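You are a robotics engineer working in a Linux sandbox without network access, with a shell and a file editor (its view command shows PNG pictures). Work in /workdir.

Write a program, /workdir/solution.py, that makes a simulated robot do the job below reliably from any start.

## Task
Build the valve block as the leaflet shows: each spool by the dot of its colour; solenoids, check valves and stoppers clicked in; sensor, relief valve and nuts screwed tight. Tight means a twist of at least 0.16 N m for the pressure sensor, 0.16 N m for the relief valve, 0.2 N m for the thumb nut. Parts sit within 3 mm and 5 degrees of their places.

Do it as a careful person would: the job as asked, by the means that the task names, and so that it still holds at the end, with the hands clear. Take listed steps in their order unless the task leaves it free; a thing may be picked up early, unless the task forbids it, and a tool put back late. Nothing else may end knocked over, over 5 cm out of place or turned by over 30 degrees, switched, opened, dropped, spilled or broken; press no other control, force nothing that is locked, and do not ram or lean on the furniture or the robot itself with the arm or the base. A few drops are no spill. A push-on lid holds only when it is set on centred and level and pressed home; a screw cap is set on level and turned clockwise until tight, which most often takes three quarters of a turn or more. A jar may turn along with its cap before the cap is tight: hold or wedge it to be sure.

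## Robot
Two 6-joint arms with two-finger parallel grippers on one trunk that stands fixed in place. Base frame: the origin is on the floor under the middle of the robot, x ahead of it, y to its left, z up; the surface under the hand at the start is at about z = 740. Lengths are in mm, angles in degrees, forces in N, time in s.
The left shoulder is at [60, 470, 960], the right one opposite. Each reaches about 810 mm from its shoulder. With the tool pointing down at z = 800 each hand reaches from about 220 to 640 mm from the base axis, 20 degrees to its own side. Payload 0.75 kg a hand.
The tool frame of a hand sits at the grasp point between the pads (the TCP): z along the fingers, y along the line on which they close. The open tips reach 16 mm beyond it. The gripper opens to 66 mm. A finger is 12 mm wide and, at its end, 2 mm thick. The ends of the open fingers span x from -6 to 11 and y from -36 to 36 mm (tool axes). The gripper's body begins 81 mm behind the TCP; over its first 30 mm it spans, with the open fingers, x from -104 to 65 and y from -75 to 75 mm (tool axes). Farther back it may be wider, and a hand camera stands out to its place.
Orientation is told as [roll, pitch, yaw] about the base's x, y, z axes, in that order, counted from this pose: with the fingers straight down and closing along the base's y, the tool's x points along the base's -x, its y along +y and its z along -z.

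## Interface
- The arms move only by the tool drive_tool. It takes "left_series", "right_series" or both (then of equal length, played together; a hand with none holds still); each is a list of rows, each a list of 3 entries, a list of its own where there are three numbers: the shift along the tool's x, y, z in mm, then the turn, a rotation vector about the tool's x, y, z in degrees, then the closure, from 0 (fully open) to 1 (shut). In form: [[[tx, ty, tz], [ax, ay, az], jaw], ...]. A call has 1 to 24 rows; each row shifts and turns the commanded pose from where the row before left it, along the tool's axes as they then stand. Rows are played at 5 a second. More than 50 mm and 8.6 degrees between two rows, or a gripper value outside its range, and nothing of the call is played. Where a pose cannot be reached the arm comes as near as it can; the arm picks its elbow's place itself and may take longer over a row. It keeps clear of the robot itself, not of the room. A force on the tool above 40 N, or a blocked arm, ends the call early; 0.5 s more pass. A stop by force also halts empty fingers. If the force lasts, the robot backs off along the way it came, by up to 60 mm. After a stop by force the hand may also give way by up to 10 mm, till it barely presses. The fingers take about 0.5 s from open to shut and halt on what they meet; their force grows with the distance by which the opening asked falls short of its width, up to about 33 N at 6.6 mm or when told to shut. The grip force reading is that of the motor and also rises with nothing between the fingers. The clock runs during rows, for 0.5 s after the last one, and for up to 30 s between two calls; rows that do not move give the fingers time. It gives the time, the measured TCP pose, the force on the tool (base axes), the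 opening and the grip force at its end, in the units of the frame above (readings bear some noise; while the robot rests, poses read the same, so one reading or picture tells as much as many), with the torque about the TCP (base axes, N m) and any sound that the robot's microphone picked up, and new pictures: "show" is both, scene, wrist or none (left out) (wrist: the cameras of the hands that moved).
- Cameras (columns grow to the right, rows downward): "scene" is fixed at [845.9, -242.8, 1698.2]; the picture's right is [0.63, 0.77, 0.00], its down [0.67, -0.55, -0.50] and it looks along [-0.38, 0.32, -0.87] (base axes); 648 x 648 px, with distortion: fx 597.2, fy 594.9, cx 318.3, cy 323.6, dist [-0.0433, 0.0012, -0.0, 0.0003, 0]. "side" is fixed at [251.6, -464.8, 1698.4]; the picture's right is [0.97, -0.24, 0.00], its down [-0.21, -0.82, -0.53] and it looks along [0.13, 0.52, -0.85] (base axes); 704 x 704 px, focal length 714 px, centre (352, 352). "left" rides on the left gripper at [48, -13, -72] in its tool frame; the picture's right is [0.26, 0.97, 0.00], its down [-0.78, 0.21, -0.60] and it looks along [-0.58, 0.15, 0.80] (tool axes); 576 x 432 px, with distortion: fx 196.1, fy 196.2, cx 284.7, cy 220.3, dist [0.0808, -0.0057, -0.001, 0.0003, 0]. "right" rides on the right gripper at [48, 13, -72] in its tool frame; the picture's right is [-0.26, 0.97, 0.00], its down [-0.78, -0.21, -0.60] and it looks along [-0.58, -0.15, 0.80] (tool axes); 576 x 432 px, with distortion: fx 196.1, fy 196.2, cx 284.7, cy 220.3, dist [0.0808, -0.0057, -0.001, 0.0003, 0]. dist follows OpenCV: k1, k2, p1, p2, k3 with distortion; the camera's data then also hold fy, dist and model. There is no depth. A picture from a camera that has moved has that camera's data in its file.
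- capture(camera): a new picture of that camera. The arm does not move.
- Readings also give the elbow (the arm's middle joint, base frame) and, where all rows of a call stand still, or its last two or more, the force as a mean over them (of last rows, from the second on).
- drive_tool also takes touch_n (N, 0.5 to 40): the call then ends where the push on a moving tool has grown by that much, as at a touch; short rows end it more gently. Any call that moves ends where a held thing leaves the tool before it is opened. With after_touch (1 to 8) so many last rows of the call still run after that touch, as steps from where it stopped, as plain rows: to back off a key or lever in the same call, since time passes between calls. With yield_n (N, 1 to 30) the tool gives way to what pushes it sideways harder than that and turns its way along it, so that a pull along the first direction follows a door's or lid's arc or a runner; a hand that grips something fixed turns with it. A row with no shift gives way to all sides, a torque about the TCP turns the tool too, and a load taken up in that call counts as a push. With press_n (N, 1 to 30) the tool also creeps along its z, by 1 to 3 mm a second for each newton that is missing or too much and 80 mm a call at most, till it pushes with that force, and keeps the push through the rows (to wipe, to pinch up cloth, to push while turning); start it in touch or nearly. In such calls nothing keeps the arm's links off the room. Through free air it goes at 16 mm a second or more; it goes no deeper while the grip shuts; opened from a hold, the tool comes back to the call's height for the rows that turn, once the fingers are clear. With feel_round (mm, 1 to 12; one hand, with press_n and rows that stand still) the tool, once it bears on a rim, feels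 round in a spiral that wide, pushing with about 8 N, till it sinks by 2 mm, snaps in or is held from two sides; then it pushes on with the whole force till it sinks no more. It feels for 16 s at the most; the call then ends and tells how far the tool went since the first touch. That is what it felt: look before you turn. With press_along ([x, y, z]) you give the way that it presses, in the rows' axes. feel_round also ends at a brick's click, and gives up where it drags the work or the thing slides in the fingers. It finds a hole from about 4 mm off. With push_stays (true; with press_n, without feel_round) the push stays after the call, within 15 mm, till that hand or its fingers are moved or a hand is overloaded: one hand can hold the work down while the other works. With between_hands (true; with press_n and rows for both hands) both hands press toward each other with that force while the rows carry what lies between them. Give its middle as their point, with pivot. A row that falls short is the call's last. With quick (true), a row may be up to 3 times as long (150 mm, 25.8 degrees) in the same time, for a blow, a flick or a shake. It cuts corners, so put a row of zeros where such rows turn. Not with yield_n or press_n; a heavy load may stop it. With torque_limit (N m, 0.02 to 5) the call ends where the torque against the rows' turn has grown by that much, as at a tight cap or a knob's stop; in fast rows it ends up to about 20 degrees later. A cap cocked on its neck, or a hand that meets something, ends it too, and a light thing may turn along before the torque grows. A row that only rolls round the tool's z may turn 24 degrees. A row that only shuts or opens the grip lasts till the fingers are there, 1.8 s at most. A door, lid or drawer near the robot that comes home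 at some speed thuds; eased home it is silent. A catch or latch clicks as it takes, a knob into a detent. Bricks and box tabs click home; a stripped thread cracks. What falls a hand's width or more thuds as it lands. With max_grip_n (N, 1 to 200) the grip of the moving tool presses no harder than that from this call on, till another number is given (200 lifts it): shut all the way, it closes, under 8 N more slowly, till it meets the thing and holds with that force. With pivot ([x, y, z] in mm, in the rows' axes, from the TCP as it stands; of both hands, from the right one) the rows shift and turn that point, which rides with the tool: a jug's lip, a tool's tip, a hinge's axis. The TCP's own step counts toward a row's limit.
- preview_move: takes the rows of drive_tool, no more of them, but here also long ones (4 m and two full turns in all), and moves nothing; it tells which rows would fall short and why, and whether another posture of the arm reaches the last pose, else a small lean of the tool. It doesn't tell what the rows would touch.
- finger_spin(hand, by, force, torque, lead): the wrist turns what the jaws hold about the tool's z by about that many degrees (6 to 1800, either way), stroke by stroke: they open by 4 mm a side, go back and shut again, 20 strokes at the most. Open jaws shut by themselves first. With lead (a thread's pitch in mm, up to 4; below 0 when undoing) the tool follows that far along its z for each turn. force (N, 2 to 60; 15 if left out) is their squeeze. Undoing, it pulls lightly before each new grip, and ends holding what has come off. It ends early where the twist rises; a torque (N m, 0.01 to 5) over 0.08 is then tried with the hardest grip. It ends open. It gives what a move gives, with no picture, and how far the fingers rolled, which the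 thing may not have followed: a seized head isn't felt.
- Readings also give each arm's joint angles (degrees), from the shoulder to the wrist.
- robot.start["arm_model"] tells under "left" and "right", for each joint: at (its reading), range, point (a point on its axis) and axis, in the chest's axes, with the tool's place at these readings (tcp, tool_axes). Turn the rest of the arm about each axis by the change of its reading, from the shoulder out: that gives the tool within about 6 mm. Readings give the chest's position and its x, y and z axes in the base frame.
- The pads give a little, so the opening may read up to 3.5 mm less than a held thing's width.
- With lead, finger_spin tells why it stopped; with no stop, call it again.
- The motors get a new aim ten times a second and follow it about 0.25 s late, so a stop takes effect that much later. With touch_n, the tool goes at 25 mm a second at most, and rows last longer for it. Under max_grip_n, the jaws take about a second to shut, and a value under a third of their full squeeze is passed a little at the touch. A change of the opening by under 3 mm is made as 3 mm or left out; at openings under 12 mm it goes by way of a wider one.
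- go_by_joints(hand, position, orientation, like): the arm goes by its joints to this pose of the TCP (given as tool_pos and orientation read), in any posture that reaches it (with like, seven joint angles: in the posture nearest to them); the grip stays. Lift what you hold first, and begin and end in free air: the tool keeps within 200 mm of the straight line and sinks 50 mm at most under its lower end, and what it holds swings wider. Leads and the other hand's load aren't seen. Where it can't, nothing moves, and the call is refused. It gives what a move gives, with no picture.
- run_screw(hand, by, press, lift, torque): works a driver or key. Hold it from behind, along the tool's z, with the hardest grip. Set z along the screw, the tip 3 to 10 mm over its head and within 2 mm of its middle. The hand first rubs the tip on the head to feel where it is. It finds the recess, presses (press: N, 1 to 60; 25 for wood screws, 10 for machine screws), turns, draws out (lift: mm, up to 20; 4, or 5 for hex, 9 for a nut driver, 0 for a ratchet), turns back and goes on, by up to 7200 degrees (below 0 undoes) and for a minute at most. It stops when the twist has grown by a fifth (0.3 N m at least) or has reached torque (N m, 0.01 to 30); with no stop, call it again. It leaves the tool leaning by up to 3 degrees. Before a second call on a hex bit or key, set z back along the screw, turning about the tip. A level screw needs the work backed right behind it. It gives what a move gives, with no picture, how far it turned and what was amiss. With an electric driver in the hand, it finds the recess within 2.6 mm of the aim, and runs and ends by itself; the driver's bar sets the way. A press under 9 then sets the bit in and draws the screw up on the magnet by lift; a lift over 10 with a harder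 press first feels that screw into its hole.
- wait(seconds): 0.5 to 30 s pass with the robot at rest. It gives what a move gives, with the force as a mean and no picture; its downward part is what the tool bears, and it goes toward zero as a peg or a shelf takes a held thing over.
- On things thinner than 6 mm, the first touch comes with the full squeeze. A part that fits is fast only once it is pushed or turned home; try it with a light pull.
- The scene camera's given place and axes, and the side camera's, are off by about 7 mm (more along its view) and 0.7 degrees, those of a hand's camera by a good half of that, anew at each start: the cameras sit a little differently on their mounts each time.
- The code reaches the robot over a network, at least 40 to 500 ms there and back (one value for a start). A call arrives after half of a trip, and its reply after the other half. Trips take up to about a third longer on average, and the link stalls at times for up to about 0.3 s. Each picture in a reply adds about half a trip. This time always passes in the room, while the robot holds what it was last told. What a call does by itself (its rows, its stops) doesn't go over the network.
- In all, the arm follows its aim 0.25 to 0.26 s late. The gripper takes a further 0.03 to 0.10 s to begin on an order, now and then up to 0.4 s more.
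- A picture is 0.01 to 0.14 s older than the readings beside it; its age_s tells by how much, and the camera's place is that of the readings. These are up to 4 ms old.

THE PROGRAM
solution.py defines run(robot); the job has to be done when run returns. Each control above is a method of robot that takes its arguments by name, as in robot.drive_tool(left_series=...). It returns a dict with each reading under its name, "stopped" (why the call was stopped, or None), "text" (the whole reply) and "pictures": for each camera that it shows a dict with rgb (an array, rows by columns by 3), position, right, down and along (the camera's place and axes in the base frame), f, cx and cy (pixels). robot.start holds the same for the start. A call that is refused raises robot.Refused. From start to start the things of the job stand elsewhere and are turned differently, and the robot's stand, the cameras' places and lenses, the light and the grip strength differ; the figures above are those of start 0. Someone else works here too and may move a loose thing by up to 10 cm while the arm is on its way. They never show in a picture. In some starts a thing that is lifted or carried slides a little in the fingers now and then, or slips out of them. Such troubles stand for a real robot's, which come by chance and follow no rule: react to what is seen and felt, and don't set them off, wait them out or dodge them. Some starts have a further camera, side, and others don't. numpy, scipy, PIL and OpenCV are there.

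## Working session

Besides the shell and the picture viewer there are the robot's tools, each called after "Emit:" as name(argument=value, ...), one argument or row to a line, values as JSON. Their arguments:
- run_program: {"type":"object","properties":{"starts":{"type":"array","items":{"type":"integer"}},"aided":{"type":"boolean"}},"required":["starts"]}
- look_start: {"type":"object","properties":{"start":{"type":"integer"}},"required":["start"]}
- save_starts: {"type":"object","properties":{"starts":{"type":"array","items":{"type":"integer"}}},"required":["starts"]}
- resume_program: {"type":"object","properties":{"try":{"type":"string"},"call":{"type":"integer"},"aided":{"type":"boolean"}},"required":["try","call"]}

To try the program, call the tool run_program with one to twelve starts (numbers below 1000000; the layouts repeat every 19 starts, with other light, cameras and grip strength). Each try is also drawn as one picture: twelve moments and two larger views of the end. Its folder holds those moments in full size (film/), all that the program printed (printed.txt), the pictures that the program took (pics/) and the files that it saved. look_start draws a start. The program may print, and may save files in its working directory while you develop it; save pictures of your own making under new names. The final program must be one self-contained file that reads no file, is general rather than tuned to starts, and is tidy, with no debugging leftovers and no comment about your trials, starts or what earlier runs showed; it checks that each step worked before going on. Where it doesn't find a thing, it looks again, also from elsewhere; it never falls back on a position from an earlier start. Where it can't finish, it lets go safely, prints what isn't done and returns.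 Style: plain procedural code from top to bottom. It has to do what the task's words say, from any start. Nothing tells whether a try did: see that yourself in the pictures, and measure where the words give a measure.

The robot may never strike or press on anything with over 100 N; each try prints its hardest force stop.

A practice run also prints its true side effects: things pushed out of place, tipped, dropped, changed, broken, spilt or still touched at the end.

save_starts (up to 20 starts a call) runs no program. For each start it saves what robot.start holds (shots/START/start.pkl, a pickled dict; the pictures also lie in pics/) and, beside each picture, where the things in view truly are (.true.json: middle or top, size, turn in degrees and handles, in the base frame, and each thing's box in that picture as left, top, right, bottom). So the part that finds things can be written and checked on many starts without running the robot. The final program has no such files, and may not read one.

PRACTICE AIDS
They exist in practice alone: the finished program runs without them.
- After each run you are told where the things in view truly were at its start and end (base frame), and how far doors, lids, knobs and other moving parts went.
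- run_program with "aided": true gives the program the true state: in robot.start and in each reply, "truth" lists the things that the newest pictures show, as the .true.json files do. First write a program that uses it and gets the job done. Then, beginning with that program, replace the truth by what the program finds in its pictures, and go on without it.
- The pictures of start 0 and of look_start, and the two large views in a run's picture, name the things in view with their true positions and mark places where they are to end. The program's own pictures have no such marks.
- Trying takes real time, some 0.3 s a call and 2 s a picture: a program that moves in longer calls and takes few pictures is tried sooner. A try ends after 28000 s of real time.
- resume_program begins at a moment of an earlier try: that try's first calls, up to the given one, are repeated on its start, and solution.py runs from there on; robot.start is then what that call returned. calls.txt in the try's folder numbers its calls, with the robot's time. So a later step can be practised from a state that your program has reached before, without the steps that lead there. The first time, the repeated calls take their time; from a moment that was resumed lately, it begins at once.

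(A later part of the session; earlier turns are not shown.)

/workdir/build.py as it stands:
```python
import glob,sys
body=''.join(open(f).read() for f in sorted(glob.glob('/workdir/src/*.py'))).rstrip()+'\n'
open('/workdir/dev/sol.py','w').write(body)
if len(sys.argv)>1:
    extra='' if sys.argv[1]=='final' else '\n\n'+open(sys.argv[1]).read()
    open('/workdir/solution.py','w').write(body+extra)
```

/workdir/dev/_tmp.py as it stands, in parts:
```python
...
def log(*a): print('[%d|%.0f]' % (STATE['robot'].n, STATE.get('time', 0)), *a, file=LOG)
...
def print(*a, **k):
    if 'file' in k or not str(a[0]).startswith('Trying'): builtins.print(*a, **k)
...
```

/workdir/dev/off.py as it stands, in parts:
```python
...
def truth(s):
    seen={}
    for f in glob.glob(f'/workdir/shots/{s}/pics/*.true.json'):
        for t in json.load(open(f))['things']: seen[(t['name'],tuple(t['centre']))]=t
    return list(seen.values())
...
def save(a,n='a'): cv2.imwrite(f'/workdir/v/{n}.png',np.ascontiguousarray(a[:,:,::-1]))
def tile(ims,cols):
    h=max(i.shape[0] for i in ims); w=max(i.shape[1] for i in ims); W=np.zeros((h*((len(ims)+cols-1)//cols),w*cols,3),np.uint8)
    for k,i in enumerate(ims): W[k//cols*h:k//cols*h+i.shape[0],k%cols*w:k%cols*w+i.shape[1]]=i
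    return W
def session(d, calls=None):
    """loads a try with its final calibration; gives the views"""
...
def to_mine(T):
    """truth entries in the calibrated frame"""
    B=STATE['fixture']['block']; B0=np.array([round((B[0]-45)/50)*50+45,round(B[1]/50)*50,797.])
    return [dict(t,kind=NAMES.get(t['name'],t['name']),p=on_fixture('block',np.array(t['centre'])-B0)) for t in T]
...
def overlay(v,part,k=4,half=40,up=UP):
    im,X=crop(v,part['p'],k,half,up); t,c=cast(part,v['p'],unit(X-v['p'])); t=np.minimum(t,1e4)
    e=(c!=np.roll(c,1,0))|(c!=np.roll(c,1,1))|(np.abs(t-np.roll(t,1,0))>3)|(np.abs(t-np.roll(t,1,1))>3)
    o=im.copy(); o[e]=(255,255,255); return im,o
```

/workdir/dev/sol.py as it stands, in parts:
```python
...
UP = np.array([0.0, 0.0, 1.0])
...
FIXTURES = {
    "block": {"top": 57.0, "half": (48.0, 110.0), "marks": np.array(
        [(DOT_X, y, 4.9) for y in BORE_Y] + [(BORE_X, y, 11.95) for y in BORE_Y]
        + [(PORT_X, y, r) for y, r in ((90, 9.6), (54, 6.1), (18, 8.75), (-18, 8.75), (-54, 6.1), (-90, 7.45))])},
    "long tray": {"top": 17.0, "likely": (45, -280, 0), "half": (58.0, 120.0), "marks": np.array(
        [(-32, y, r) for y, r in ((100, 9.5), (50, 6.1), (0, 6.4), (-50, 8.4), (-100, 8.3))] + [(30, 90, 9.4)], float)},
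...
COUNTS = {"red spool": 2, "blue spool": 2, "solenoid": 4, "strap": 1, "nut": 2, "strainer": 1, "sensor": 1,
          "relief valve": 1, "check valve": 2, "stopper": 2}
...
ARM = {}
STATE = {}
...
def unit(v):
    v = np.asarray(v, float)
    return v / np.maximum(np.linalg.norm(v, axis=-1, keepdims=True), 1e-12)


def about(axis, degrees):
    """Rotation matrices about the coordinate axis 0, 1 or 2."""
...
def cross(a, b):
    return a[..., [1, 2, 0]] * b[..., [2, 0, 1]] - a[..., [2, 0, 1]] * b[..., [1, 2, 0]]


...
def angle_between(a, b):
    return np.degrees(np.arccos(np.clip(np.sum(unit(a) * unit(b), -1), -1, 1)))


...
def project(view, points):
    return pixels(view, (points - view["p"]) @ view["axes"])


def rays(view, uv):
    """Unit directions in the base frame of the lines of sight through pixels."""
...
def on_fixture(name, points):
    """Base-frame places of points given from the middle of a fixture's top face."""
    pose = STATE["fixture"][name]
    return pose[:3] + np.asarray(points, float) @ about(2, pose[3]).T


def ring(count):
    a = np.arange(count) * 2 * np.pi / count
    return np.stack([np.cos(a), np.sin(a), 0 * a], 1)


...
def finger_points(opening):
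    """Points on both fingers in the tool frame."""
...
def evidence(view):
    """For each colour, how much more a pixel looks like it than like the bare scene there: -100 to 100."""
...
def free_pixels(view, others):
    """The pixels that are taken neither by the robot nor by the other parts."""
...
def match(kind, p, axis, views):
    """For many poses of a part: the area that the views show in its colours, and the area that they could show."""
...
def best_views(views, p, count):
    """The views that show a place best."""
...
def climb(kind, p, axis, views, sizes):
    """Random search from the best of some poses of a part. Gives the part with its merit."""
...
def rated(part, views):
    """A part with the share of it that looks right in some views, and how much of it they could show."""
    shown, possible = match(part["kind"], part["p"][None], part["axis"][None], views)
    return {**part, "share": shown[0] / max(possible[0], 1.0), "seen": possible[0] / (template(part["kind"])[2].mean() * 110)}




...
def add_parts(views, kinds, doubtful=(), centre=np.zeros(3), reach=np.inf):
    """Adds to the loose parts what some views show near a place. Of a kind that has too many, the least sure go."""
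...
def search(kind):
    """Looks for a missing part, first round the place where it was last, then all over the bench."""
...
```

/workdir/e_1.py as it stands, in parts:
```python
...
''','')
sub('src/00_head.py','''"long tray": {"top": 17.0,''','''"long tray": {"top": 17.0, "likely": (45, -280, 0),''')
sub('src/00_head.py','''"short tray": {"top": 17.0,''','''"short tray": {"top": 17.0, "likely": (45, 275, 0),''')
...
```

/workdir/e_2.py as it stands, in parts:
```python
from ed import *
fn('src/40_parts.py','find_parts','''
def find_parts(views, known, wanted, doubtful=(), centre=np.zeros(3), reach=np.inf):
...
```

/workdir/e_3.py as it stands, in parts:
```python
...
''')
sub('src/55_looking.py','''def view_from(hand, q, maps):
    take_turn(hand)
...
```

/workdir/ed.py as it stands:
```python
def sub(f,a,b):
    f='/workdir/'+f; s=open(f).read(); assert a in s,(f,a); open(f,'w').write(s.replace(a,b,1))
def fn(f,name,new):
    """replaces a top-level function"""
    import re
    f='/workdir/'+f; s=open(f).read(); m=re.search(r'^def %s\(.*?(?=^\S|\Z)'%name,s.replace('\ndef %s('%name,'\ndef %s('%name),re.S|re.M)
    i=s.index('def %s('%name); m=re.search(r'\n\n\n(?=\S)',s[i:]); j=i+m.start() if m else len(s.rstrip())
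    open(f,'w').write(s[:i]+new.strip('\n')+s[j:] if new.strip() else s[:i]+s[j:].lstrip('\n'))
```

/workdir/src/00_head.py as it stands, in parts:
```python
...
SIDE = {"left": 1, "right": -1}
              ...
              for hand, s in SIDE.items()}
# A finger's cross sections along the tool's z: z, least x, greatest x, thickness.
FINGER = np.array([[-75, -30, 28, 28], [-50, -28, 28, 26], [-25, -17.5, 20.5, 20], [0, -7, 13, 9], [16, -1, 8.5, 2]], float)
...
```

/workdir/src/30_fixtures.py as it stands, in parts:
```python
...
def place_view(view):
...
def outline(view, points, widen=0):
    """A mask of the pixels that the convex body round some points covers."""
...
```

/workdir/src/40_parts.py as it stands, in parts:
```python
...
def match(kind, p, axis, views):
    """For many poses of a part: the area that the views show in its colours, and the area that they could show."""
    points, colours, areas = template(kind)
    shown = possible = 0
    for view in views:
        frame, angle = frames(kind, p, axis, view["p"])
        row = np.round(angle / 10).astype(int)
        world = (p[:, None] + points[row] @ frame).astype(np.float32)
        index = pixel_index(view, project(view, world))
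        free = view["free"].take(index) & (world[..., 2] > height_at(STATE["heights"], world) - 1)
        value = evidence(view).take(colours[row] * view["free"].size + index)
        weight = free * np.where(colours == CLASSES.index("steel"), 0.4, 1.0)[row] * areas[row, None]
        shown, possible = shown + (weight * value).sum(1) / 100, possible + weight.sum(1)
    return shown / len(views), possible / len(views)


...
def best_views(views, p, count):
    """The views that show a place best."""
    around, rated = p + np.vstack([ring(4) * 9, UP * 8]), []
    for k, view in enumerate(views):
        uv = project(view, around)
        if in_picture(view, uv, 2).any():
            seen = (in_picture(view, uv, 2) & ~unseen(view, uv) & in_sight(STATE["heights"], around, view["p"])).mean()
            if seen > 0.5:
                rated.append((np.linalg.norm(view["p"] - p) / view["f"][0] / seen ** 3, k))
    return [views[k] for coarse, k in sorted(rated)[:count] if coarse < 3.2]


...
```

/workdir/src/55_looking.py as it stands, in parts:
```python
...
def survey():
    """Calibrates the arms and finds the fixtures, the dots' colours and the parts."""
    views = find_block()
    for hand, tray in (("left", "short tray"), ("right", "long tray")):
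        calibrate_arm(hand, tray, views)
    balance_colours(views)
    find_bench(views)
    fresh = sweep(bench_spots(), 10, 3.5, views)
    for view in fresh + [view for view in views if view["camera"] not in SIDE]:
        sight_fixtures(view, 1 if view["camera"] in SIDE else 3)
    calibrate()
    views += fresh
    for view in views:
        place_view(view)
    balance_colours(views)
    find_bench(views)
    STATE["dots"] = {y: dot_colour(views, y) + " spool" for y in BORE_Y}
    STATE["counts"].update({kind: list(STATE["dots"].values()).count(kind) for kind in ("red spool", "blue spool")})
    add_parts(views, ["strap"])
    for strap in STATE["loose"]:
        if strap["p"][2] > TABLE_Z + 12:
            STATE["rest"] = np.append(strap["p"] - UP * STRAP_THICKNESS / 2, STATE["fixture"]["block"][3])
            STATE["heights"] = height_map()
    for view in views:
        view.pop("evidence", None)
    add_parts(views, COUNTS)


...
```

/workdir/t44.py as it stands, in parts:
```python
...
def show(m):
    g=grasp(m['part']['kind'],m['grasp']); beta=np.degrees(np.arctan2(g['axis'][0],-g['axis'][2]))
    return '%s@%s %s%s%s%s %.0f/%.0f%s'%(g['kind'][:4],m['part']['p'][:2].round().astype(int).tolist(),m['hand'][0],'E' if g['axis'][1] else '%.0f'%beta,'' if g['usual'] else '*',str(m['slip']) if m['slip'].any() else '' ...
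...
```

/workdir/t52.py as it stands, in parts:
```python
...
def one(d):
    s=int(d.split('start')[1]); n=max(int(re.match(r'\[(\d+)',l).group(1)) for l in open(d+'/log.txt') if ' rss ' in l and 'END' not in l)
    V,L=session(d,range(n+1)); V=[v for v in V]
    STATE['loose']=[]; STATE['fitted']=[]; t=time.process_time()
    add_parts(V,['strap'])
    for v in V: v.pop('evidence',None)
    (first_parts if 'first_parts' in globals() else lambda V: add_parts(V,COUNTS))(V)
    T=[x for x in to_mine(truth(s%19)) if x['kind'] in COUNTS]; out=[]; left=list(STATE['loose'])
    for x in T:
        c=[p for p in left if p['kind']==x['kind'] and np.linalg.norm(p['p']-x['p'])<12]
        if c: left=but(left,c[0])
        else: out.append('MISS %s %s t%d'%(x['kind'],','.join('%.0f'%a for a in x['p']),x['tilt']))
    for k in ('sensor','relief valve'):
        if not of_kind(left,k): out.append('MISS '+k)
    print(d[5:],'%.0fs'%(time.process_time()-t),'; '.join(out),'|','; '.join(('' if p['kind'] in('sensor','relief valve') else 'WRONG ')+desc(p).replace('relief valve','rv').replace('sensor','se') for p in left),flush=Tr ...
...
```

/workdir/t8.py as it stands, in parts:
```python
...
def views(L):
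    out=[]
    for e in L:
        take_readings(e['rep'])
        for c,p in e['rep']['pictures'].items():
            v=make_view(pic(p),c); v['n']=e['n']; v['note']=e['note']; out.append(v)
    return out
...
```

```bash
cd /workdir && grep -E 'loose <|rss' runs/022_start1/log.txt | cut -c1-420 | sed -n '1,14p'; cat > t53.py <<'E'
import sys,re; sys.path.insert(0,'dev')
from off import *
d='runs/'+sys.argv[1]; n=max(int(re.match(r'\[(\d+)',l).group(1)) for l in open(d+'/log.txt') if ' rss ' in l and 'END' not in l)
V,L=session(d,range(n+1)); print(STATE['bench'],STATE['leaflet'],STATE['gain'])
ims=[]
for v in V:
    if v['n']>0 and v['camera'] in sys.argv[2:]:
        evidence(v); im=v['rgb'].copy(); im[v['bench']==0]//=3; ims.append(cv2.resize(im,(256,192)))
save(tile(ims[:15],5))
E
python3 t53.py 022_start1 left scene
```

```text
[33|190]    loose <strap 377,46,759 t90 y89 sh0.75>
[33|190]    loose <solenoid 607,25,754 t90 y-49 sh0.45>
[33|190]    loose <solenoid 638,157,754 t90 y66 sh0.50>
[33|190]    loose <relief valve 575,-207,773 t0 y0 sh0.65>
[33|190]    loose <stopper 692,-336,749 t101 y1 sh0.49>
[33|190]    loose <stopper 661,-99,751 t0 y0 sh0.52>
[33|190]    loose <red spool 377,183,764 t0 y0 sh0.53>
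[33|190]    loose <nut 418,-40,753 t90 y153 sh0.60>
[33|190]    loose <check valve 359,-223,749 t90 y-81 sh0.47>
[33|190]    loose <check valve 418,-199,749 t90 y-172 sh0.57>
[33|190]    loose <sensor 321,-150,753 t90 y50 sh0.57>
[33|190]    loose <nut 557,-390,756 t102 y20 sh0.43>
[33|190]    loose <solenoid 704,478,754 t90 y-69 sh0.22>
[33|190]    loose <red spool 360,329,764 t0 y0 sh0.43>
(array([ 272.34, -659.66]), array([980.34, 744.34])) [709.97 108.47   0.37] {'side': array([0.93, 0.86, 0.89]), 'scene': array([0.95, 0.87, 0.86]), 'left': array([0.88, 0.8 , 0.82]), 'right': array([0.91, 0.85, 0.85])}
```

View /workdir/v/a.png

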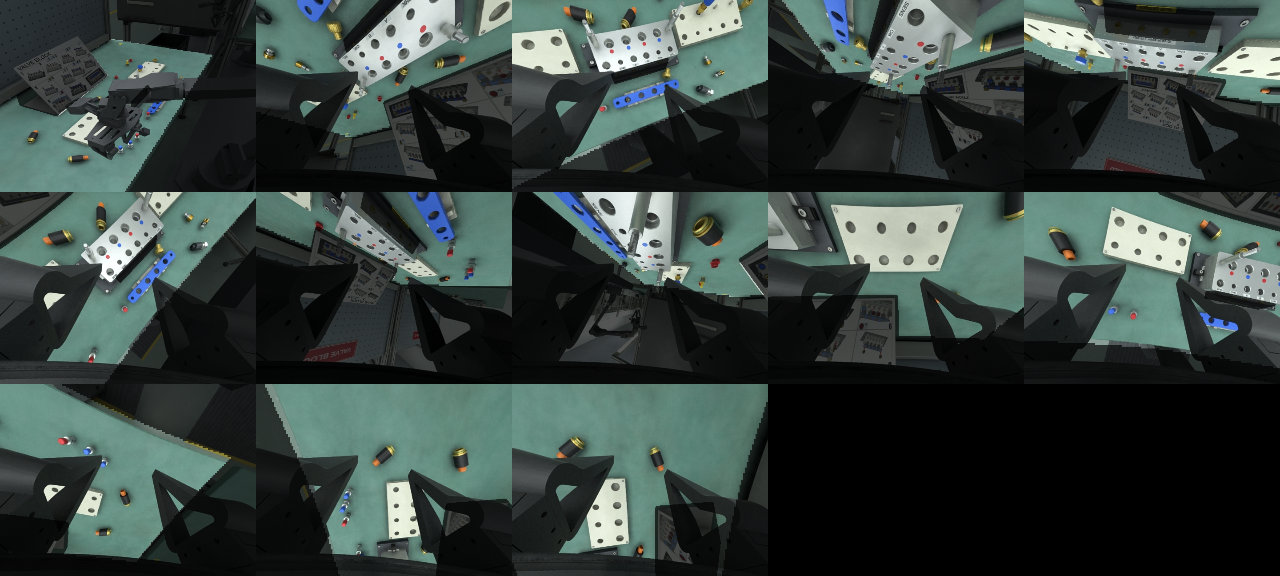

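```bash
cd /workdir && cat > t54.py <<'E'
import sys,re; sys.path.insert(0,'dev')
from off import *
d='runs/'+sys.argv[1]; n=max(int(re.match(r'\[(\d+)',l).group(1)) for l in open(d+'/log.txt') if ' rss ' in l and 'END' not in l)
V,L=session(d,range(n+1)); T=to_mine(truth(int(d.split('start')[1])%19))
print(STATE['fixture']); print({h:a['error'] for h,a in ARM.items()})
ims=[]
for v in V:
    if v['n']>0 and v['camera'] in sys.argv[2:]:
        im=v['rgb'].copy()
        for t in T:
            uv=project(v,t['p']); cv2.circle(im,tuple(int(x) for x in uv),5,(255,0,255),-1)
        for name in STATE['fixture']:
            for m in FIXTURES[name]['marks']:
                uv=project(v,on_fixture(name,[m[0],m[1],0])); cv2.circle(im,tuple(int(x) for x in uv),3,(255,255,0),-1)
        ims.append(cv2.resize(im,(384,288)))
        print(v['n'],v['p'],[k for k in v if k not in('rgb',)] if not ims[1:] else '')
save(tile(ims[-6:],3))
E
python3 t54.py 022_start1 left; sed -n '1,250p' src/30_fixtures.py
```

```text
{'block': array([502.34,  44.34, 797.34,  -0.64]), 'short tray': array([550.69, 319.38, 756.94,  -0.6 ]), 'long tray': array([ 544.64, -234.76,  756.  ,   -0.81])}
{'left': array([  1.91,   0.31,  -0.68,  -3.42,  -2.49,  -1.43,   1.27,  -2.03, -11.41,   0.18,   0.05,   0.02]), 'right': array([-0.51, -0.07,  0.09, -0.62, -0.55,  1.04, -6.66,  4.08,  0.41,  0.2 , -0.41, -0.02])}
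7 [426.19  77.67 995.23] ['camera', 'f', 'centre', 'dist', 'told', 'read', 'width', 'p', 'axes', 'hidden', 'n', 'note', 'truth']
8 [ 374.82  123.05 1025.47] 
9 [432.22 220.65 899.07] 
10 [307.82  81.51 900.03] 
12 [ 434.11  172.61 1025.36] 
13 [287.06 -83.92 931.44] 
15 [569.46 211.56 897.12] 
16 [511.99 316.12 966.81] 
17 [411.06 330.57 990.2 ] 
31 [298.95 443.06 993.79] 
32 [468.35 521.09 999.64] 
33 [ 626.07  478.4  1000.82] 
# ---------------------------------------------------------------- pictures

def make_view(picture, camera):
    """A picture with its camera's data, placed by the present calibration."""
    u, _, v = np.linalg.svd(np.array([picture["right"], picture["down"], picture["along"]], float).T)
    view = {"camera": camera, "rgb": np.ascontiguousarray(picture["rgb"]),
            "f": np.array([picture["f"], picture.get("fy", picture["f"])], float),
            "centre": np.array([picture["cx"], picture["cy"]], float),
            "dist": np.array(picture.get("dist", np.zeros(5)), float),
            "told": (np.array(picture["position"], float), u @ v),
            "read": {hand: arm["read"].copy() for hand, arm in ARM.items()},
            "width": {hand: arm["width"] for hand, arm in ARM.items()}}
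    place_view(view)
    return view


def place_view(view):
    camera = view["camera"]
    if camera in SIDE:
        view["p"], view["axes"] = camera_pose(camera, view["read"][camera], ARM[camera]["error"])
    else:
        error = STATE["camera error"][camera]
        view["p"], view["axes"] = view["told"][0] + error[:3], turn(error[3:]) @ view["told"][1]
    view["hidden"] = hidden_pixels(view)
    view.pop("evidence", None)


def outline(view, points, widen=0):
    """A mask of the pixels that the convex body round some points covers."""
    mask = np.zeros(view["rgb"].shape[:2], np.uint8)
    c = (points - view["p"]) @ view["axes"]
    uv = pixels(view, c[c[:, 2] > 0.3 * np.linalg.norm(c, axis=1)])
    if len(uv) > 2:
        hull = cv2.convexHull(uv.round().astype(np.int32))
        cv2.fillConvexPoly(mask, hull, 1)
        if widen:
            cv2.polylines(mask, [hull], True, 1, 2 * widen)
    return mask


def hidden_pixels(view):
    """The pixels that show the robot itself."""
    hidden = 0
    for hand, arm in ARM.items():
        elbow, wrist, p, axes = arm_points(hand, view["read"][hand] + arm["error"][:6])
        for finger in finger_points(view["width"][hand]):
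            hidden = hidden | outline(view, p + finger[finger[:, 2] > -65] @ axes.T, 3 if arm["calibrated"] else 14)
        if hand != view["camera"]:
            hidden = hidden | outline(view, p + body_points(hand) @ axes.T, 3)
            ball = np.vstack([ring(8), UP, -UP]) * 50
            for ends in ((STATE["shoulder"][hand], elbow), (elbow, wrist)):
                hidden = hidden | outline(view, np.vstack([end + ball for end in ends]))
    return hidden


def unseen(view, uv):
    return sample(view["hidden"], uv, 1) > 0


# ---------------------------------------------------------------- fixtures and calibration

def mark_points(name, count, scale=1.0, extra=0.0):
    marks = FIXTURES[name]["marks"]
    return (marks * [1, 1, 0])[:, None] + ring(count)[None] * (marks[:, 2] * scale + extra)[:, None, None]


def log_green(view):
    return np.log(cv2.GaussianBlur(view["rgb"][..., 1].astype(np.float32), (0, 0), 0.7) + 10)


def find_fixture(view, name, likely=None):
    """Looks over the whole bench for a fixture's pattern of marks, most of all near a likely place. Gives the match and its pose."""
    step, z = 2.0, TABLE_Z + FIXTURES[name]["top"]
    xs, ys = np.arange(150, 900, step), np.arange(-800, 800, step)
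    grid = np.stack(np.meshgrid(xs, ys, [z], indexing="ij"), -1)[:, :, 0]
    uv = project(view, grid)
    flat = sample(log_green(view), uv)
    pale = sample(cv2.GaussianBlur(view["rgb"].min(2), (0, 0), 0.7), uv).astype(np.float32)
    pale = np.clip(pale / np.percentile(np.append(pale[pale > 0], 1), 97), 0, 0.8)
    contrast = {}
    for radius in np.unique(FIXTURES[name]["marks"][:, 2].round()):
        around = np.zeros((21, 21), np.uint8)
        around[tuple((10 + ring(12)[:, :2].T * (radius + 4) / step).round().astype(int))] = 1
        inside = cv2.GaussianBlur(flat, (0, 0), radius / step / 3)
        level = np.clip(cv2.erode(flat, around) - inside, 0, 0.35) * cv2.erode(pale, around) ** 2
        contrast[radius] = cv2.dilate(level, np.ones((3, 3))) / (0.35 * 0.64)
    best = (-1.0, None)
    favour = 1.0 if likely is None else np.where(np.linalg.norm(grid[..., :2] - likely[:2], axis=-1) < 25, 1.0, 0.4)
    corners = np.array([[1, 1], [1, -1], [-1, 1], [-1, -1]]) * (np.array(FIXTURES[name]["half"]) - 6)
    for yaw in np.arange(-30, 31, 2.0):
        total, face = 0, 0
        for mark in FIXTURES[name]["marks"]:
            shift = np.round(about(2, yaw)[:2, :2] @ mark[:2] / step).astype(int)
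            total = total + np.roll(contrast[mark[2].round()], -shift, (0, 1))
        for corner in corners:
            face = face + np.roll(pale, -np.round(about(2, yaw)[:2, :2] @ corner / step).astype(int), (0, 1)) / 3.2
        total = cv2.GaussianBlur(total * face ** 2, (0, 0), 0.8) * favour / len(FIXTURES[name]["marks"])
        at = np.unravel_index(total.argmax(), total.shape)
        if total[at] > best[0]:
            best = (float(total[at]), np.append(grid[at], yaw))
    return best


def catch_fixture(view, name, degrees):
    """Turns and shifts a view's camera until the fixture's marks fall on dark spots of the picture."""
    image, marks = log_green(view), len(FIXTURES[name]["marks"])
    points = np.concatenate([mark_points(name, 4, 0.5), mark_points(name, 8, 1.0, 3.0)], 1)
    c = (on_fixture(name, points).reshape(-1, 3) - view["p"]) @ view["axes"]

    def score(x):
        uv = pixels(view, (c - x[:, None, 3:]) @ turn(x[:, :3])).reshape(len(x), marks, 12, 2)
        value, out = sample(image, uv), unseen(view, uv).any(2)
        step = np.sort(value[..., 4:], 2)[..., :4].mean(2) - value[..., :4].mean(2)
        return (np.clip(step, -0.1, 0.4) * ~out).sum(1)

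    pans, rolls = np.arange(-degrees, degrees + 0.1, 1.0), np.arange(-2, 3) * degrees / 3.5
    x = np.stack(np.meshgrid(pans, pans, rolls, [0], [0], [0]), -1).reshape(-1, 6)
    x = x[np.argsort(-score(x))[:12]]
    random = np.random.default_rng(0)
    distance = np.linalg.norm(c, axis=1).mean()
    for size in (1.0, 1.0, 0.7, 0.7, 0.5, 0.5, 0.3, 0.2):
        jump = random.normal(size=(len(x), 30, 6)) * [0.6, 0.6, 1.2, 5, 5, 5] * size
        jump[..., :2] += np.degrees(jump[..., [4, 3]] * [1, -1] / distance)
        jump[:, 0] = 0
        tried = x[:, None] + jump
        scores = score(tried.reshape(-1, 6)).reshape(len(x), -1)
        x = tried[np.arange(len(x)), scores.argmax(1)]
    x = x[scores.max(1).argmax()]
    return view["p"] + view["axes"] @ x[3:], view["axes"] @ turn(x[:3])


def mark_edges(view, name, reach):
    """Points on the rims of a fixture's marks, each with the edge found near it and the rim's normal there."""
    points = on_fixture(name, mark_points(name, 24))
    uv = project(view, points)
    along = np.roll(uv, -1, 1) - np.roll(uv, 1, 1)
    normal = unit(along[..., ::-1] * [1, -1])
    normal *= np.sign(((uv - uv.mean(1, keepdims=True)) * normal).sum(-1, keepdims=True))
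    offsets = np.arange(-reach - 1, reach + 1.01, 0.25)
    line = uv[:, :, None] + normal[:, :, None] * offsets[:, None]
    green = sample(view["rgb"][..., 1].astype(np.float32), line)
    slope = ndimage.gaussian_filter1d(green, 2.5, axis=2, order=1)[..., 4:-4]
    k = slope.argmax(2)
    inner = np.clip(k, 1, slope.shape[2] - 2)
    a, b, c = (np.take_along_axis(slope, (inner + d)[..., None], 2)[..., 0] for d in (-1, 0, 1))
    offset = offsets[inner + 4] + 0.125 * (a - c) / np.minimum(a - 2 * b + c, -1e-6)
    outer = green[..., -3:].mean(2)
    good = ((k == inner) & (b > 0.012 * outer) & ~unseen(view, line).any(2)
            & (np.linalg.norm(along, axis=2).min(1, keepdims=True) > 0.7))
    if good.any():
        good &= outer > 0.55 * np.percentile(outer[good], 75)
    return points[good], (uv + normal * offset[..., None])[good], normal[good], np.nonzero(good)[0]


def fit_fixture(view, name, start, spread, reaches):
    """The camera pose that puts a fixture's marks on their edges in the picture, with its certainty."""
    trial = dict(view)
    trial["p"], trial["axes"] = start
    prior, x = np.diag(1 / np.repeat(spread, 3) ** 2), np.zeros(6)
    for reach in reaches:
        points, found, normal, mark = mark_edges(trial, name, reach)
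        if len(points) < 30:
            return None
        for _ in range(3):
            tried = x + np.vstack([np.zeros(6), np.eye(6) * 0.01])
            c = (points - start[0] - tried[:, None, :3]) @ (turn(tried[:, 3:]) @ start[1])
            miss = ((pixels(view, c) - found) * normal).sum(2)
            slope = (miss[1:] - miss[0]).T / 0.01
            weight = 1 / (1 + (miss[0] / (0.25 * reach)) ** 2)
            information = slope.T @ (slope * weight[:, None])
            x = x - np.linalg.solve(information + prior, slope.T @ (weight * miss[0]) + prior @ x)
        trial["p"], trial["axes"] = start[0] + x[:3], turn(x[3:]) @ start[1]
    hits = np.bincount(mark[np.abs(miss[0]) < 0.6], minlength=len(FIXTURES[name]["marks"]))
    return {"p": trial["p"], "axes": trial["axes"], "information": information, "marks": int((hits >= 13).sum()),
            "points": int(hits.sum())}


def sight(view, name, degrees):
    """Measures a view against a fixture and keeps that for the calibration. Tells whether it worked."""
    if degrees > 2:
        fit = fit_fixture(view, name, catch_fixture(view, name, degrees), (30.0, 8.0), (4, 3, 2, 2))
    else:
        fit = fit_fixture(view, name, (view["p"], view["axes"]), (4.0, 1.5), (4, 3, 2, 2))
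    if fit is None or fit["marks"] < (7 if name == "block" else 4):
        return False
    pose, frame = STATE["fixture"][name], about(2, STATE["fixture"][name][3])
    scatter = np.linalg.inv(fit["information"] + np.eye(6) * 1e-4) * 1.5 + np.diag(np.repeat([0.25, 0.06], 3) ** 2)
    STATE["sightings"].append({"camera": view["camera"], "read": view["read"].get(view["camera"]), "told": view["told"], "fixture": name,
                               "p": frame.T @ (fit["p"] - pose[:3]), "axes": frame.T @ fit["axes"],
                               "weight": np.linalg.cholesky(np.linalg.inv(scatter)).T})
    return True


def calibrate():
    """Fits the arms' joint and camera errors and the fixtures' places to all sightings."""
    cameras, names = list(STATE["camera error"]), list(STATE["fixture"])
    x = np.concatenate([ARM[hand]["error"] for hand in SIDE] + [STATE["camera error"][c] for c in cameras]
                       + [STATE["fixture"][n] for n in names])
    first = 24 + 6 * len(cameras)
    spread = np.concatenate([[1.5, 1.0, 1.0, 4, 3, 4, 5, 5, 5, 0.4, 0.4, 0.4]] * 2
                            + [[8, 8, 10, 0.7, 0.7, 0.7]] * len(cameras) + [[200, 200, 1.0, 20]] * len(names))
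    expected = np.append(np.zeros(first), x[first:])
    expected[first + 2::4] = [TABLE_Z + FIXTURES[n]["top"] for n in names]

    def misses(x):
        out = []
        for seen in STATE["sightings"]:
            if seen["camera"] in SIDE:
                at = 12 * list(SIDE).index(seen["camera"])
                p, axes = camera_pose(seen["camera"], seen["read"], x[:, at:at + 12])
            else:
                at = 24 + 6 * cameras.index(seen["camera"])
                p, axes = seen["told"][0] + x[:, at:at + 3], turn(x[:, at + 3:at + 6]) @ seen["told"][1]
            pose = x[:, first + 4 * names.index(seen["fixture"]):][:, :4]
            frame = about(2, pose[:, 3])
            miss = np.hstack([p - pose[:, :3] - apply(frame, seen["p"]), turn_vector(axes @ back(frame @ seen["axes"]))])
            out.append(miss @ seen["weight"].T)
        return np.stack(out, 1)

    for scale in (1e3, 30, 10, 5, 4, 4):
        miss = misses(x + np.vstack([np.zeros(len(x)), np.eye(len(x)) * 0.01]))
        slope = (miss[1:] - miss[0]).reshape(len(x), -1).T / 0.01
        weight = np.repeat(1 / (1 + (miss[0] ** 2).sum(1) / scale ** 2), 6)
        information = slope.T @ (slope * weight[:, None]) + np.diag(spread ** -2.0)
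        x = x - np.linalg.solve(information, slope.T @ (weight * miss[0].ravel()) + (x - expected) / spread ** 2)
    for k, hand in enumerate(SIDE):
        ARM[hand]["error"] = x[12 * k:12 * k + 12].copy()
    for k, camera in enumerate(cameras):
        STATE["camera error"][camera] = x[24 + 6 * k:30 + 6 * k].copy()
    for k, name in enumerate(names):
        STATE["fixture"][name] = x[first + 4 * k:first + 4 * k + 4].copy()
    return np.linalg.norm(miss[0], axis=1)


def begin(robot):
    start = robot.start
    STATE.clear()
    STATE.update({"robot": robot, "fixture": {}, "sightings": [], "gain": {}, "lens": {}, "loose": [], "fitted": [], "click": -1.0,
                  "counts": dict(COUNTS), "last seen": {}, "looks": [], "failed": {}, "searches": 0,
                  "random": np.random.default_rng(0),
                  "camera error": {camera: np.zeros(6) for camera in start["pictures"] if camera not in SIDE},
                  "shoulder": {hand: np.array([0.0, 0.0, start["chest position"][2]]) + start["arm_model"][hand]["point"][1]
                               for hand in SIDE}})
    for hand in SIDE:
        ARM[hand] = {"error": np.zeros(12), "jaw": 0.0, "held": None, "calibrated": False, "friction": FRICTION.copy(), "trim": np.zeros(6)}
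    take_readings(start)
    for arm in ARM.values():
        arm.update(order=arm["read"].copy(), aim=arm["read"].copy(), way=np.zeros(6))
```

View /workdir/v/a.png

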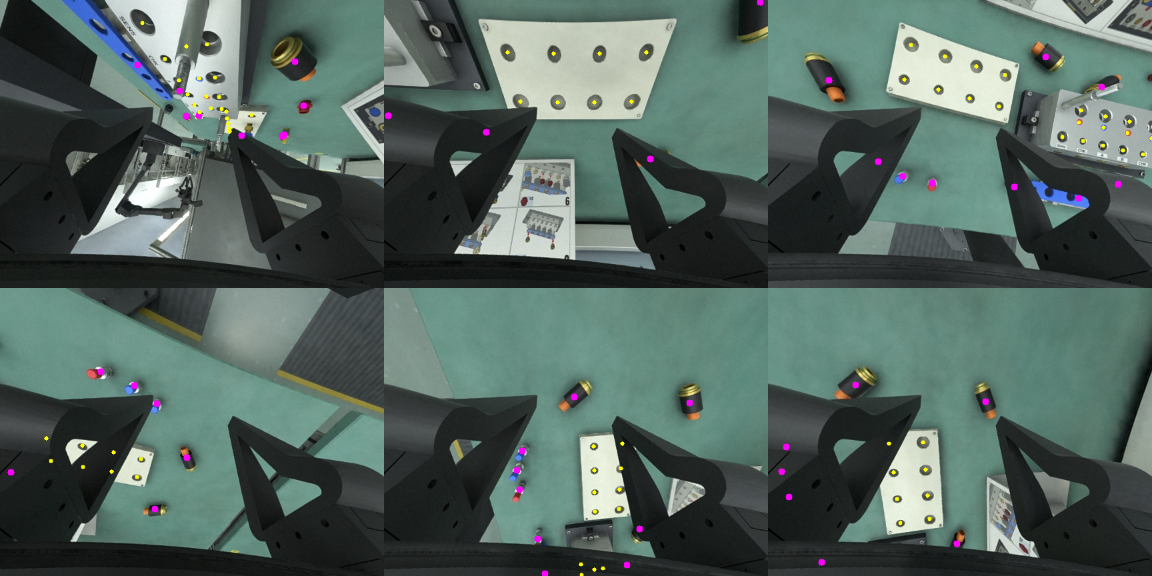

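```bash
cd /workdir && cat > t55.py <<'E'
import sys,re; sys.path.insert(0,'dev')
from off import *
d='runs/'+sys.argv[1]; n=max(int(re.match(r'\[(\d+)',l).group(1)) for l in open(d+'/log.txt') if ' rss ' in l and 'END' not in l)
V,L=session(d,range(n+1)); T=[t for t in to_mine(truth(int(d.split('start')[1])%19)) if t['kind'] in COUNTS]
for v in V: free_pixels(v,[])
for t in T:
    if not re.search(sys.argv[2],t['kind']): continue
    ax=UP if t['tilt']<45 else about(2,t['yaw'])[:,0]
    B=best_views(V,t['p'],4)
    p=climb(t['kind'],t['p']+np.zeros((13,3)),np.vstack([UP,ring(12)]),B,(1,0.5))
    print(t['kind'],t['p'],'%.2f'%p['share'],[(v['n'],v['camera'][0],'%.2f/%.2f'%(r['share'],r['seen'])) for v in B for r in [rated(p,[v])]])
ims=[]
for v in V:
    if v['n'] in map(int,sys.argv[3:]):
        im=v['rgb'].copy(); im[v['hidden']>0,0]=160; ims.append(cv2.resize(im,(384,288)))
if ims: save(tile(ims,3))
E
python3 t55.py 022_start1 'spool|sol' 17 32 33
```

```text
red spool [360.49 327.94 764.34] -0.01 [(17, 'l', '0.68/0.43'), (31, 'l', '0.38/0.65'), (0, 's', '-0.95/0.71'), (12, 'l', '0.26/0.65')]
blue spool [381.46 414.71 764.34] -0.15 [(0, 's', '-1.00/0.71'), (5, 's', '-0.44/0.61'), (0, 's', '0.41/0.77'), (6, 's', '0.41/0.77')]
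red spool [376.87 181.75 764.34] 0.02 [(12, 'l', '0.65/0.43'), (0, 's', '-0.96/0.77'), (13, 'l', '0.27/0.78'), (20, 'r', '0.65/0.59')]
blue spool [364.02 374.9  764.34] -0.20 [(31, 'l', '0.48/0.61'), (0, 's', '-0.99/0.71'), (12, 'l', '-0.68/0.71'), (0, 's', '0.54/0.77')]
solenoid [488.49 506.52 754.34] -0.04 [(32, 'l', '0.52/1.26'), (0, 's', '-0.56/1.26'), (5, 's', '-0.56/1.26'), (33, 'l', '0.56/1.09')]
solenoid [607.14  25.17 754.34] 0.43 [(15, 'l', '0.43/1.08'), (19, 'r', '0.40/1.25'), (7, 'l', '0.39/1.24'), (23, 'r', '0.54/1.26')]
solenoid [636.59 155.85 754.34] 0.24 [(7, 'l', '0.55/1.24'), (12, 'l', '0.54/1.25'), (19, 'r', '0.32/1.08'), (0, 's', '-0.43/1.25')]
solenoid [703.17 476.13 754.34] -0.02 [(33, 'l', '0.51/1.25'), (0, 's', '-0.51/1.24'), (5, 's', '-0.51/1.24'), (32, 'l', '0.45/1.26')]
```

View /workdir/v/a.png

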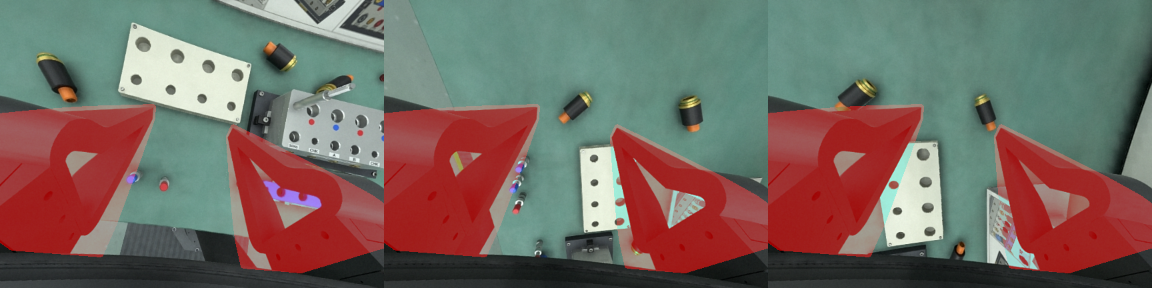

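```bash
cd /workdir && cat > e_4.py <<'E'
from ed import *
sub('src/30_fixtures.py','''        for finger in finger_points(view["width"][hand]):
            hidden = hidden | outline(view, p + finger[finger[:, 2] > -65] @ axes.T, 3 if arm["calibrated"] else 14)
        if hand != view["camera"]:
''','''        for finger in finger_points(view["width"][hand]):
            knuckle = finger[finger[:, 2] < -40] + [5, 0, 4]
            hidden = hidden | outline(view, p + np.vstack([finger[finger[:, 2] > -65], knuckle]) @ axes.T, 3 if arm["calibrated"] else 14)
        if hand == view["camera"]:
            hidden[int(len(hidden) * RAIL_IN_PICTURE):] = 1
        else:
''')
sub('src/00_head.py','''# A finger's cross''','''RAIL_IN_PICTURE = 0.86  # below this share of its height, a hand's picture shows the gripper's rail
# A finger's cross''')
sub('src/40_parts.py','''                rated.append((np.linalg.norm(view["p"] - p) / view["f"][0] / seen ** 3, k))
    return [views[k] for coarse, k in sorted(rated)[:count] if coarse < 3.2]''','''                rated.append((view["camera"] not in SIDE, np.linalg.norm(view["p"] - p) / view["f"][0] / seen ** 3, k))
    good = [views[k] for _, coarse, k in sorted(rated) if coarse < 3.2][:count]
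    return good[:2] + [view for view in good[2:] if view["camera"] in SIDE]''')
sub('src/40_parts.py','''        shown, possible = shown + (weight * value).sum(1) / 100, possible + weight.sum(1)
    return shown / len(views), possible / len(views)''','''        shown.append((weight * value).sum(1) / 100)
        possible = possible + weight.sum(1)
    return (np.sum(shown, 0) - 0.8 * np.minimum(np.min(shown, 0), 0) * (len(views) > 2)) / len(views), possible / len(views)''')
sub('src/40_parts.py','''    shown = possible = 0
''','''    shown, possible = [], 0
''')
sub('src/40_parts.py','''the area that the views show in its colours, and the area that they could show."""''','''the area that the views show in its colours, and the area that they could show.

    Something unknown may hide it in one view out of three or more.
    """''')
sub('src/55_looking.py','''    views += fresh
    for view in views:
        place_view(view)
''','''    views = [view for view in views + fresh if any(seen["camera"] == view["camera"] for seen in STATE["sightings"])]
    for view in views:
        place_view(view)
''')
E
python3 e_4.py && python3 build.py >/dev/null && sed -i 's/V,L=session(d,range(n+1)); V=\[v for v in V\]/V,L=session(d,range(1,n+1)); V=[v for v in V if any(x["camera"]==v["camera"] for x in STATE["sightings"])]/' t52.py && python3 t55.py 022_start1 'zzz' 17 32 33 && python3 t52.py '021_*' '022_*' | cut -c1-330
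```

```text
021_start12 7s  | rv 515,-152,775 t0 sh0.64; se 540,217,753 t90 sh0.61
021_start0 7s  | rv 526,-149,775 t0 sh0.63; se 628,-259,752 t90 sh0.49
021_start16 7s MISS nut 487,-225,765 t0; MISS check valve 379,-293,748 t90 | rv 520,-350,774 t0 sh0.63; WRONG check valve 491,-223,766 t65 sh0.54; se 608,-152,753 t90 sh0.55
021_start13 8s  | rv 454,-382,770 t0 sh0.58; se 571,-87,753 t90 sh0.48
021_start6 6s  | rv 587,-169,753 t90 sh0.53; se 311,-142,753 t90 sh0.50
021_start2 7s  | rv 521,-346,771 t0 sh0.62; se 528,-150,753 t90 sh0.53
022_start1 7s  | rv 575,-207,774 t0 sh0.64; se 321,-150,753 t90 sh0.51
022_start10 9s MISS strainer 354,-208,758 t60 | rv 526,-448,773 t0 sh0.64; se 538,-86,752 t90 sh0.25
022_start11 7s MISS red spool 470,237,759 t53; MISS strainer 635,141,762 t0 | rv 517,-155,775 t0 sh0.63; se 860,355,755 t84 sh0.64; WRONG strainer 218,789,749 t90 sh0.60
022_start14 7s MISS solenoid 527,174,757 t83 | rv 572,61,753 t90 sh0.61; se 324,-67,753 t90 sh0.65
022_start15 7s  | rv 599,-286,754 t96 sh0.48; se 454,-422,753 t90 sh0.64
022_start17 8s MISS check valve 456,-249,748 t80 | rv 577,-300,753 t90 sh0.45; se 572,-192,753 t89 sh0.59; WRONG check valve 474,-249,748 t90 sh0.36
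022_start3 8s  | rv 579,-93,774 t0 sh0.64; se 633,230,753 t90 sh0.55
022_start4 7s  | rv 579,-415,754 t84 sh0.67; se 558,-191,753 t90 sh0.54
022_start7 6s  | rv 576,-297,773 t0 sh0.61; se 662,-361,753 t90 sh0.59
022_start5 8s  | rv 571,99,753 t90 sh0.61; se 570,12,758 t73 sh0.50
022_start8 6s MISS check valve 373,-38,748 t90; MISS nut 548,-39,753 t0 | rv 522,-151,774 t0 sh0.66; WRONG check valve 542,-41,755 t0 sh0.57; se 290,-79,753 t90 sh0.52
022_start9 8s  | rv 650,-100,753 t83 sh0.62; se 651,-216,753 t90 sh0.45
```

View /workdir/v/a.png

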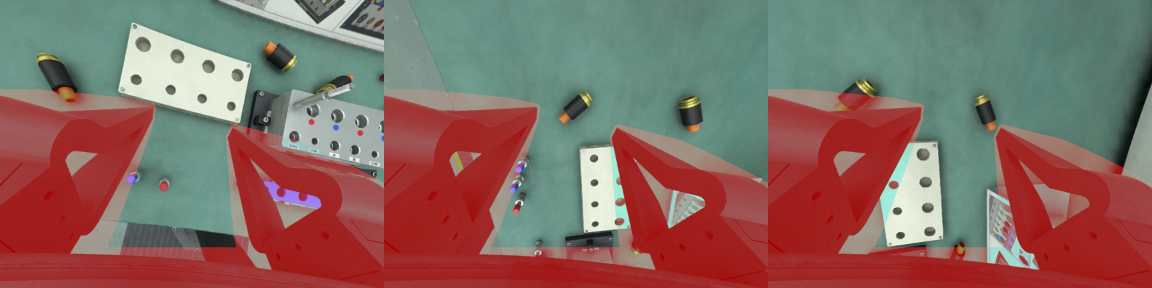

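```bash
cd /workdir && cat > e_4.py <<'E'
from ed import *
sub('src/30_fixtures.py','''            knuckle = finger[finger[:, 2] < -40] + [5, 0, 4]
            hidden = hidden | outline(view, p + np.vstack([finger[finger[:, 2] > -65], knuckle]) @ axes.T, 3 if arm["calibrated"] else 14)
''','''            for piece in (finger[finger[:, 2] > -65], finger[finger[:, 2] < -40] + [4, 0, 3]):
                hidden = hidden | outline(view, p + piece @ axes.T, 3 if arm["calibrated"] else 14)
''')
E
python3 e_4.py && python3 build.py >/dev/null; cat > t56.py <<'E'
import sys,re; sys.path.insert(0,'dev')
from off import *
def desc(p): return '%s %s t%.0f sh%.2f m%.0f'%(p['kind'],','.join('%.0f'%x for x in p['p']),angle_between(p['axis'],UP),p['share'],p['merit'])
d='runs/'+sys.argv[1]; n=max(int(re.match(r'\[(\d+)',l).group(1)) for l in open(d+'/log.txt') if ' rss ' in l and 'END' not in l)
V,L=session(d,range(1,n+1)); V=[v for v in V if any(x["camera"]==v["camera"] for x in STATE["sightings"])]
P=np.array(eval(sys.argv[3]),float); kind=sys.argv[2]
_e=sol.explain
def ex(kinds,colours,view,pixel,place,views):
    r=_e(kinds,colours,view,pixel,place,views)
    if np.linalg.norm(cross(P-view['p'],rays(view,pixel)))<25: print(' seed',view['n'],kinds,[desc(p) for p in r[:3]])
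    return r
sol.explain=ex
STATE['loose']=[]; add_parts(V,COUNTS)
B=best_views(V,P,4)
for v in V: free_pixels(v,[p for p in STATE['loose'] if np.linalg.norm(p['p']-P)>22])
ax=np.vstack([UP,-UP,ring(12),unit(ring(12)+UP*.6),unit(ring(12)-UP*.4)])
p=climb(kind,P+0*ax,ax,B,(1.5,1,1,0.5)); print('best',desc(p),[(v['n'],'%.2f/%.2f'%(r['share'],r['seen'])) for v in B for r in [rated(p,[v])]])
ims=[overlay(v,p,2,45)[1] for v in B]
if ims: save(tile(ims,4),sys.argv[4] if len(sys.argv)>4 else 'a')
E
python3 t56.py 022_start8 nut 548,-39,753 a1; python3 t56.py 021_start16 nut 487,-225,765 a2; python3 t56.py 022_start10 strainer 354,-208,758 a3;  python3 t56.py 022_start11 strainer 635,141,762 a4;  python3 t56.py 022_start11 'red spool' 470,237,759 a5; python3 t56.py 022_start11 sensor 520,-41,757 a6; python3 t56.py 022_start14 solenoid 527,174,757 a7; python3 t56.py 022_start17 'check valve' 456,-249,748 a8; python3 -c "
import cv2,numpy as np
I=[cv2.imread(f'v/a{k}.png') for k in range(1,9)]
I=[np.pad(i,((0,0),(0,720-i.shape[1]),(0,0))) for i in I]
cv2.imwrite('v/a.png',np.hstack([np.vstack(I[:4]),np.vstack(I[4:])]))"
```

```text
 seed 18 ['nut', 'strainer', 'check valve'] ['check valve 545,-40,756 t4 sh0.57 m196', 'strainer 544,-38,759 t0 sh0.27 m108']
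 seed 21 ['nut', 'strainer'] []
best nut 547,-38,754 t2 sh0.62 m446 [(7, '0.64/1.09'), (16, '0.65/1.09'), (17, '0.63/1.09'), (23, '0.64/1.10')]
 seed 17 ['solenoid', 'nut', 'check valve'] ['check valve 485,-223,766 t42 sh0.58 m171']
 seed 17 ['solenoid', 'nut'] []
best nut 487,-225,765 t4 sh0.57 m388 [(23, '0.63/1.09'), (18, '0.52/1.05'), (24, '0.62/1.10'), (27, '0.64/0.87')]
 seed 20 ['solenoid', 'nut', 'strainer', 'check valve'] []
 seed 11 ['solenoid', 'nut', 'strainer', 'check valve'] ['strainer 354,-209,759 t0 sh0.27 m86']
 seed 8 ['solenoid', 'nut', 'strainer', 'check valve'] ['strainer 340,-214,756 t90 sh0.59 m106', 'check valve 354,-209,751 t0 sh0.23 m70']
 seed 17 ['solenoid', 'nut', 'strainer', 'check valve'] ['strainer 339,-212,756 t85 sh0.64 m107', 'check valve 355,-209,751 t0 sh0.24 m72']
 seed 7 ['solenoid', 'nut', 'strainer', 'check valve'] []
 seed 18 ['solenoid', 'strainer', 'check valve'] ['strainer 354,-210,759 t0 sh0.25 m82', 'check valve 354,-209,751 t0 sh0.24 m72']
best strainer 354,-209,759 t54 sh0.41 m144 [(8, '0.53/0.75'), (18, '0.52/0.74'), (17, '0.48/0.62'), (9, '0.48/0.75')]
 seed 8 ['solenoid', 'strainer'] []
 seed 21 ['solenoid', 'strainer'] ['strainer 637,140,759 t0 sh0.28 m114']
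 seed 5 ['solenoid', 'strainer'] ['strainer 637,141,759 t0 sh0.28 m117']
 seed 12 ['solenoid', 'strainer'] []
 seed 21 ['solenoid', 'strainer'] []
 seed 18 ['solenoid', 'strainer'] []
best strainer 635,141,765 t4 sh0.36 m162 [(8, '0.39/0.94'), (12, '0.47/0.88'), (18, '0.29/0.94'), (21, '0.44/0.92')]
 seed 13 ['red spool', 'stopper'] ['red spool 470,240,767 t84 sh0.16 m62']
 seed 7 ['red spool'] ['red spool 471,240,767 t86 sh0.14 m54']
 seed 14 ['red spool'] ['red spool 470,239,763 t71 sh0.13 m51']
 seed 5 ['red spool'] ['red spool 470,240,764 t58 sh0.19 m73']
best red spool 471,237,762 t60 sh0.17 m64 [(13, '0.40/0.71'), (11, '-0.08/0.78'), (7, '0.26/0.71'), (14, '0.42/0.70')]
 seed 9 ['solenoid', 'sensor'] ['sensor 523,-40,758 t103 sh0.35 m286']
 seed 16 ['solenoid', 'sensor'] ['sensor 521,-41,760 t99 sh0.36 m295']
best sensor 521,-42,757 t107 sh0.40 m329 [(9, '0.43/0.91'), (16, '0.57/0.84'), (17, '0.50/0.84'), (19, '0.37/0.80')]
 seed 7 ['solenoid'] ['solenoid 528,174,759 t87 sh0.20 m313']
 seed 11 ['solenoid'] []
 seed 6 ['solenoid'] ['solenoid 527,171,757 t85 sh0.18 m283']
 seed 14 ['solenoid'] ['solenoid 527,173,759 t89 sh0.17 m271']
 seed 9 ['solenoid'] []
 seed 7 ['solenoid'] []
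best solenoid 528,174,759 t87 sh0.20 m319 [(7, '0.29/1.21'), (11, '0.08/1.25'), (8, '-0.11/1.21'), (31, '0.49/1.24')]
 seed 24 ['solenoid', 'strainer', 'check valve'] ['check valve 454,-250,749 t80 sh0.36 m87']
 seed 18 ['solenoid', 'strainer', 'check valve'] ['check valve 455,-252,748 t90 sh0.58 m111']
best check valve 454,-252,748 t90 sh0.51 m95 [(24, '0.56/0.55'), (19, '0.54/0.55'), (25, '0.45/0.47')]
```

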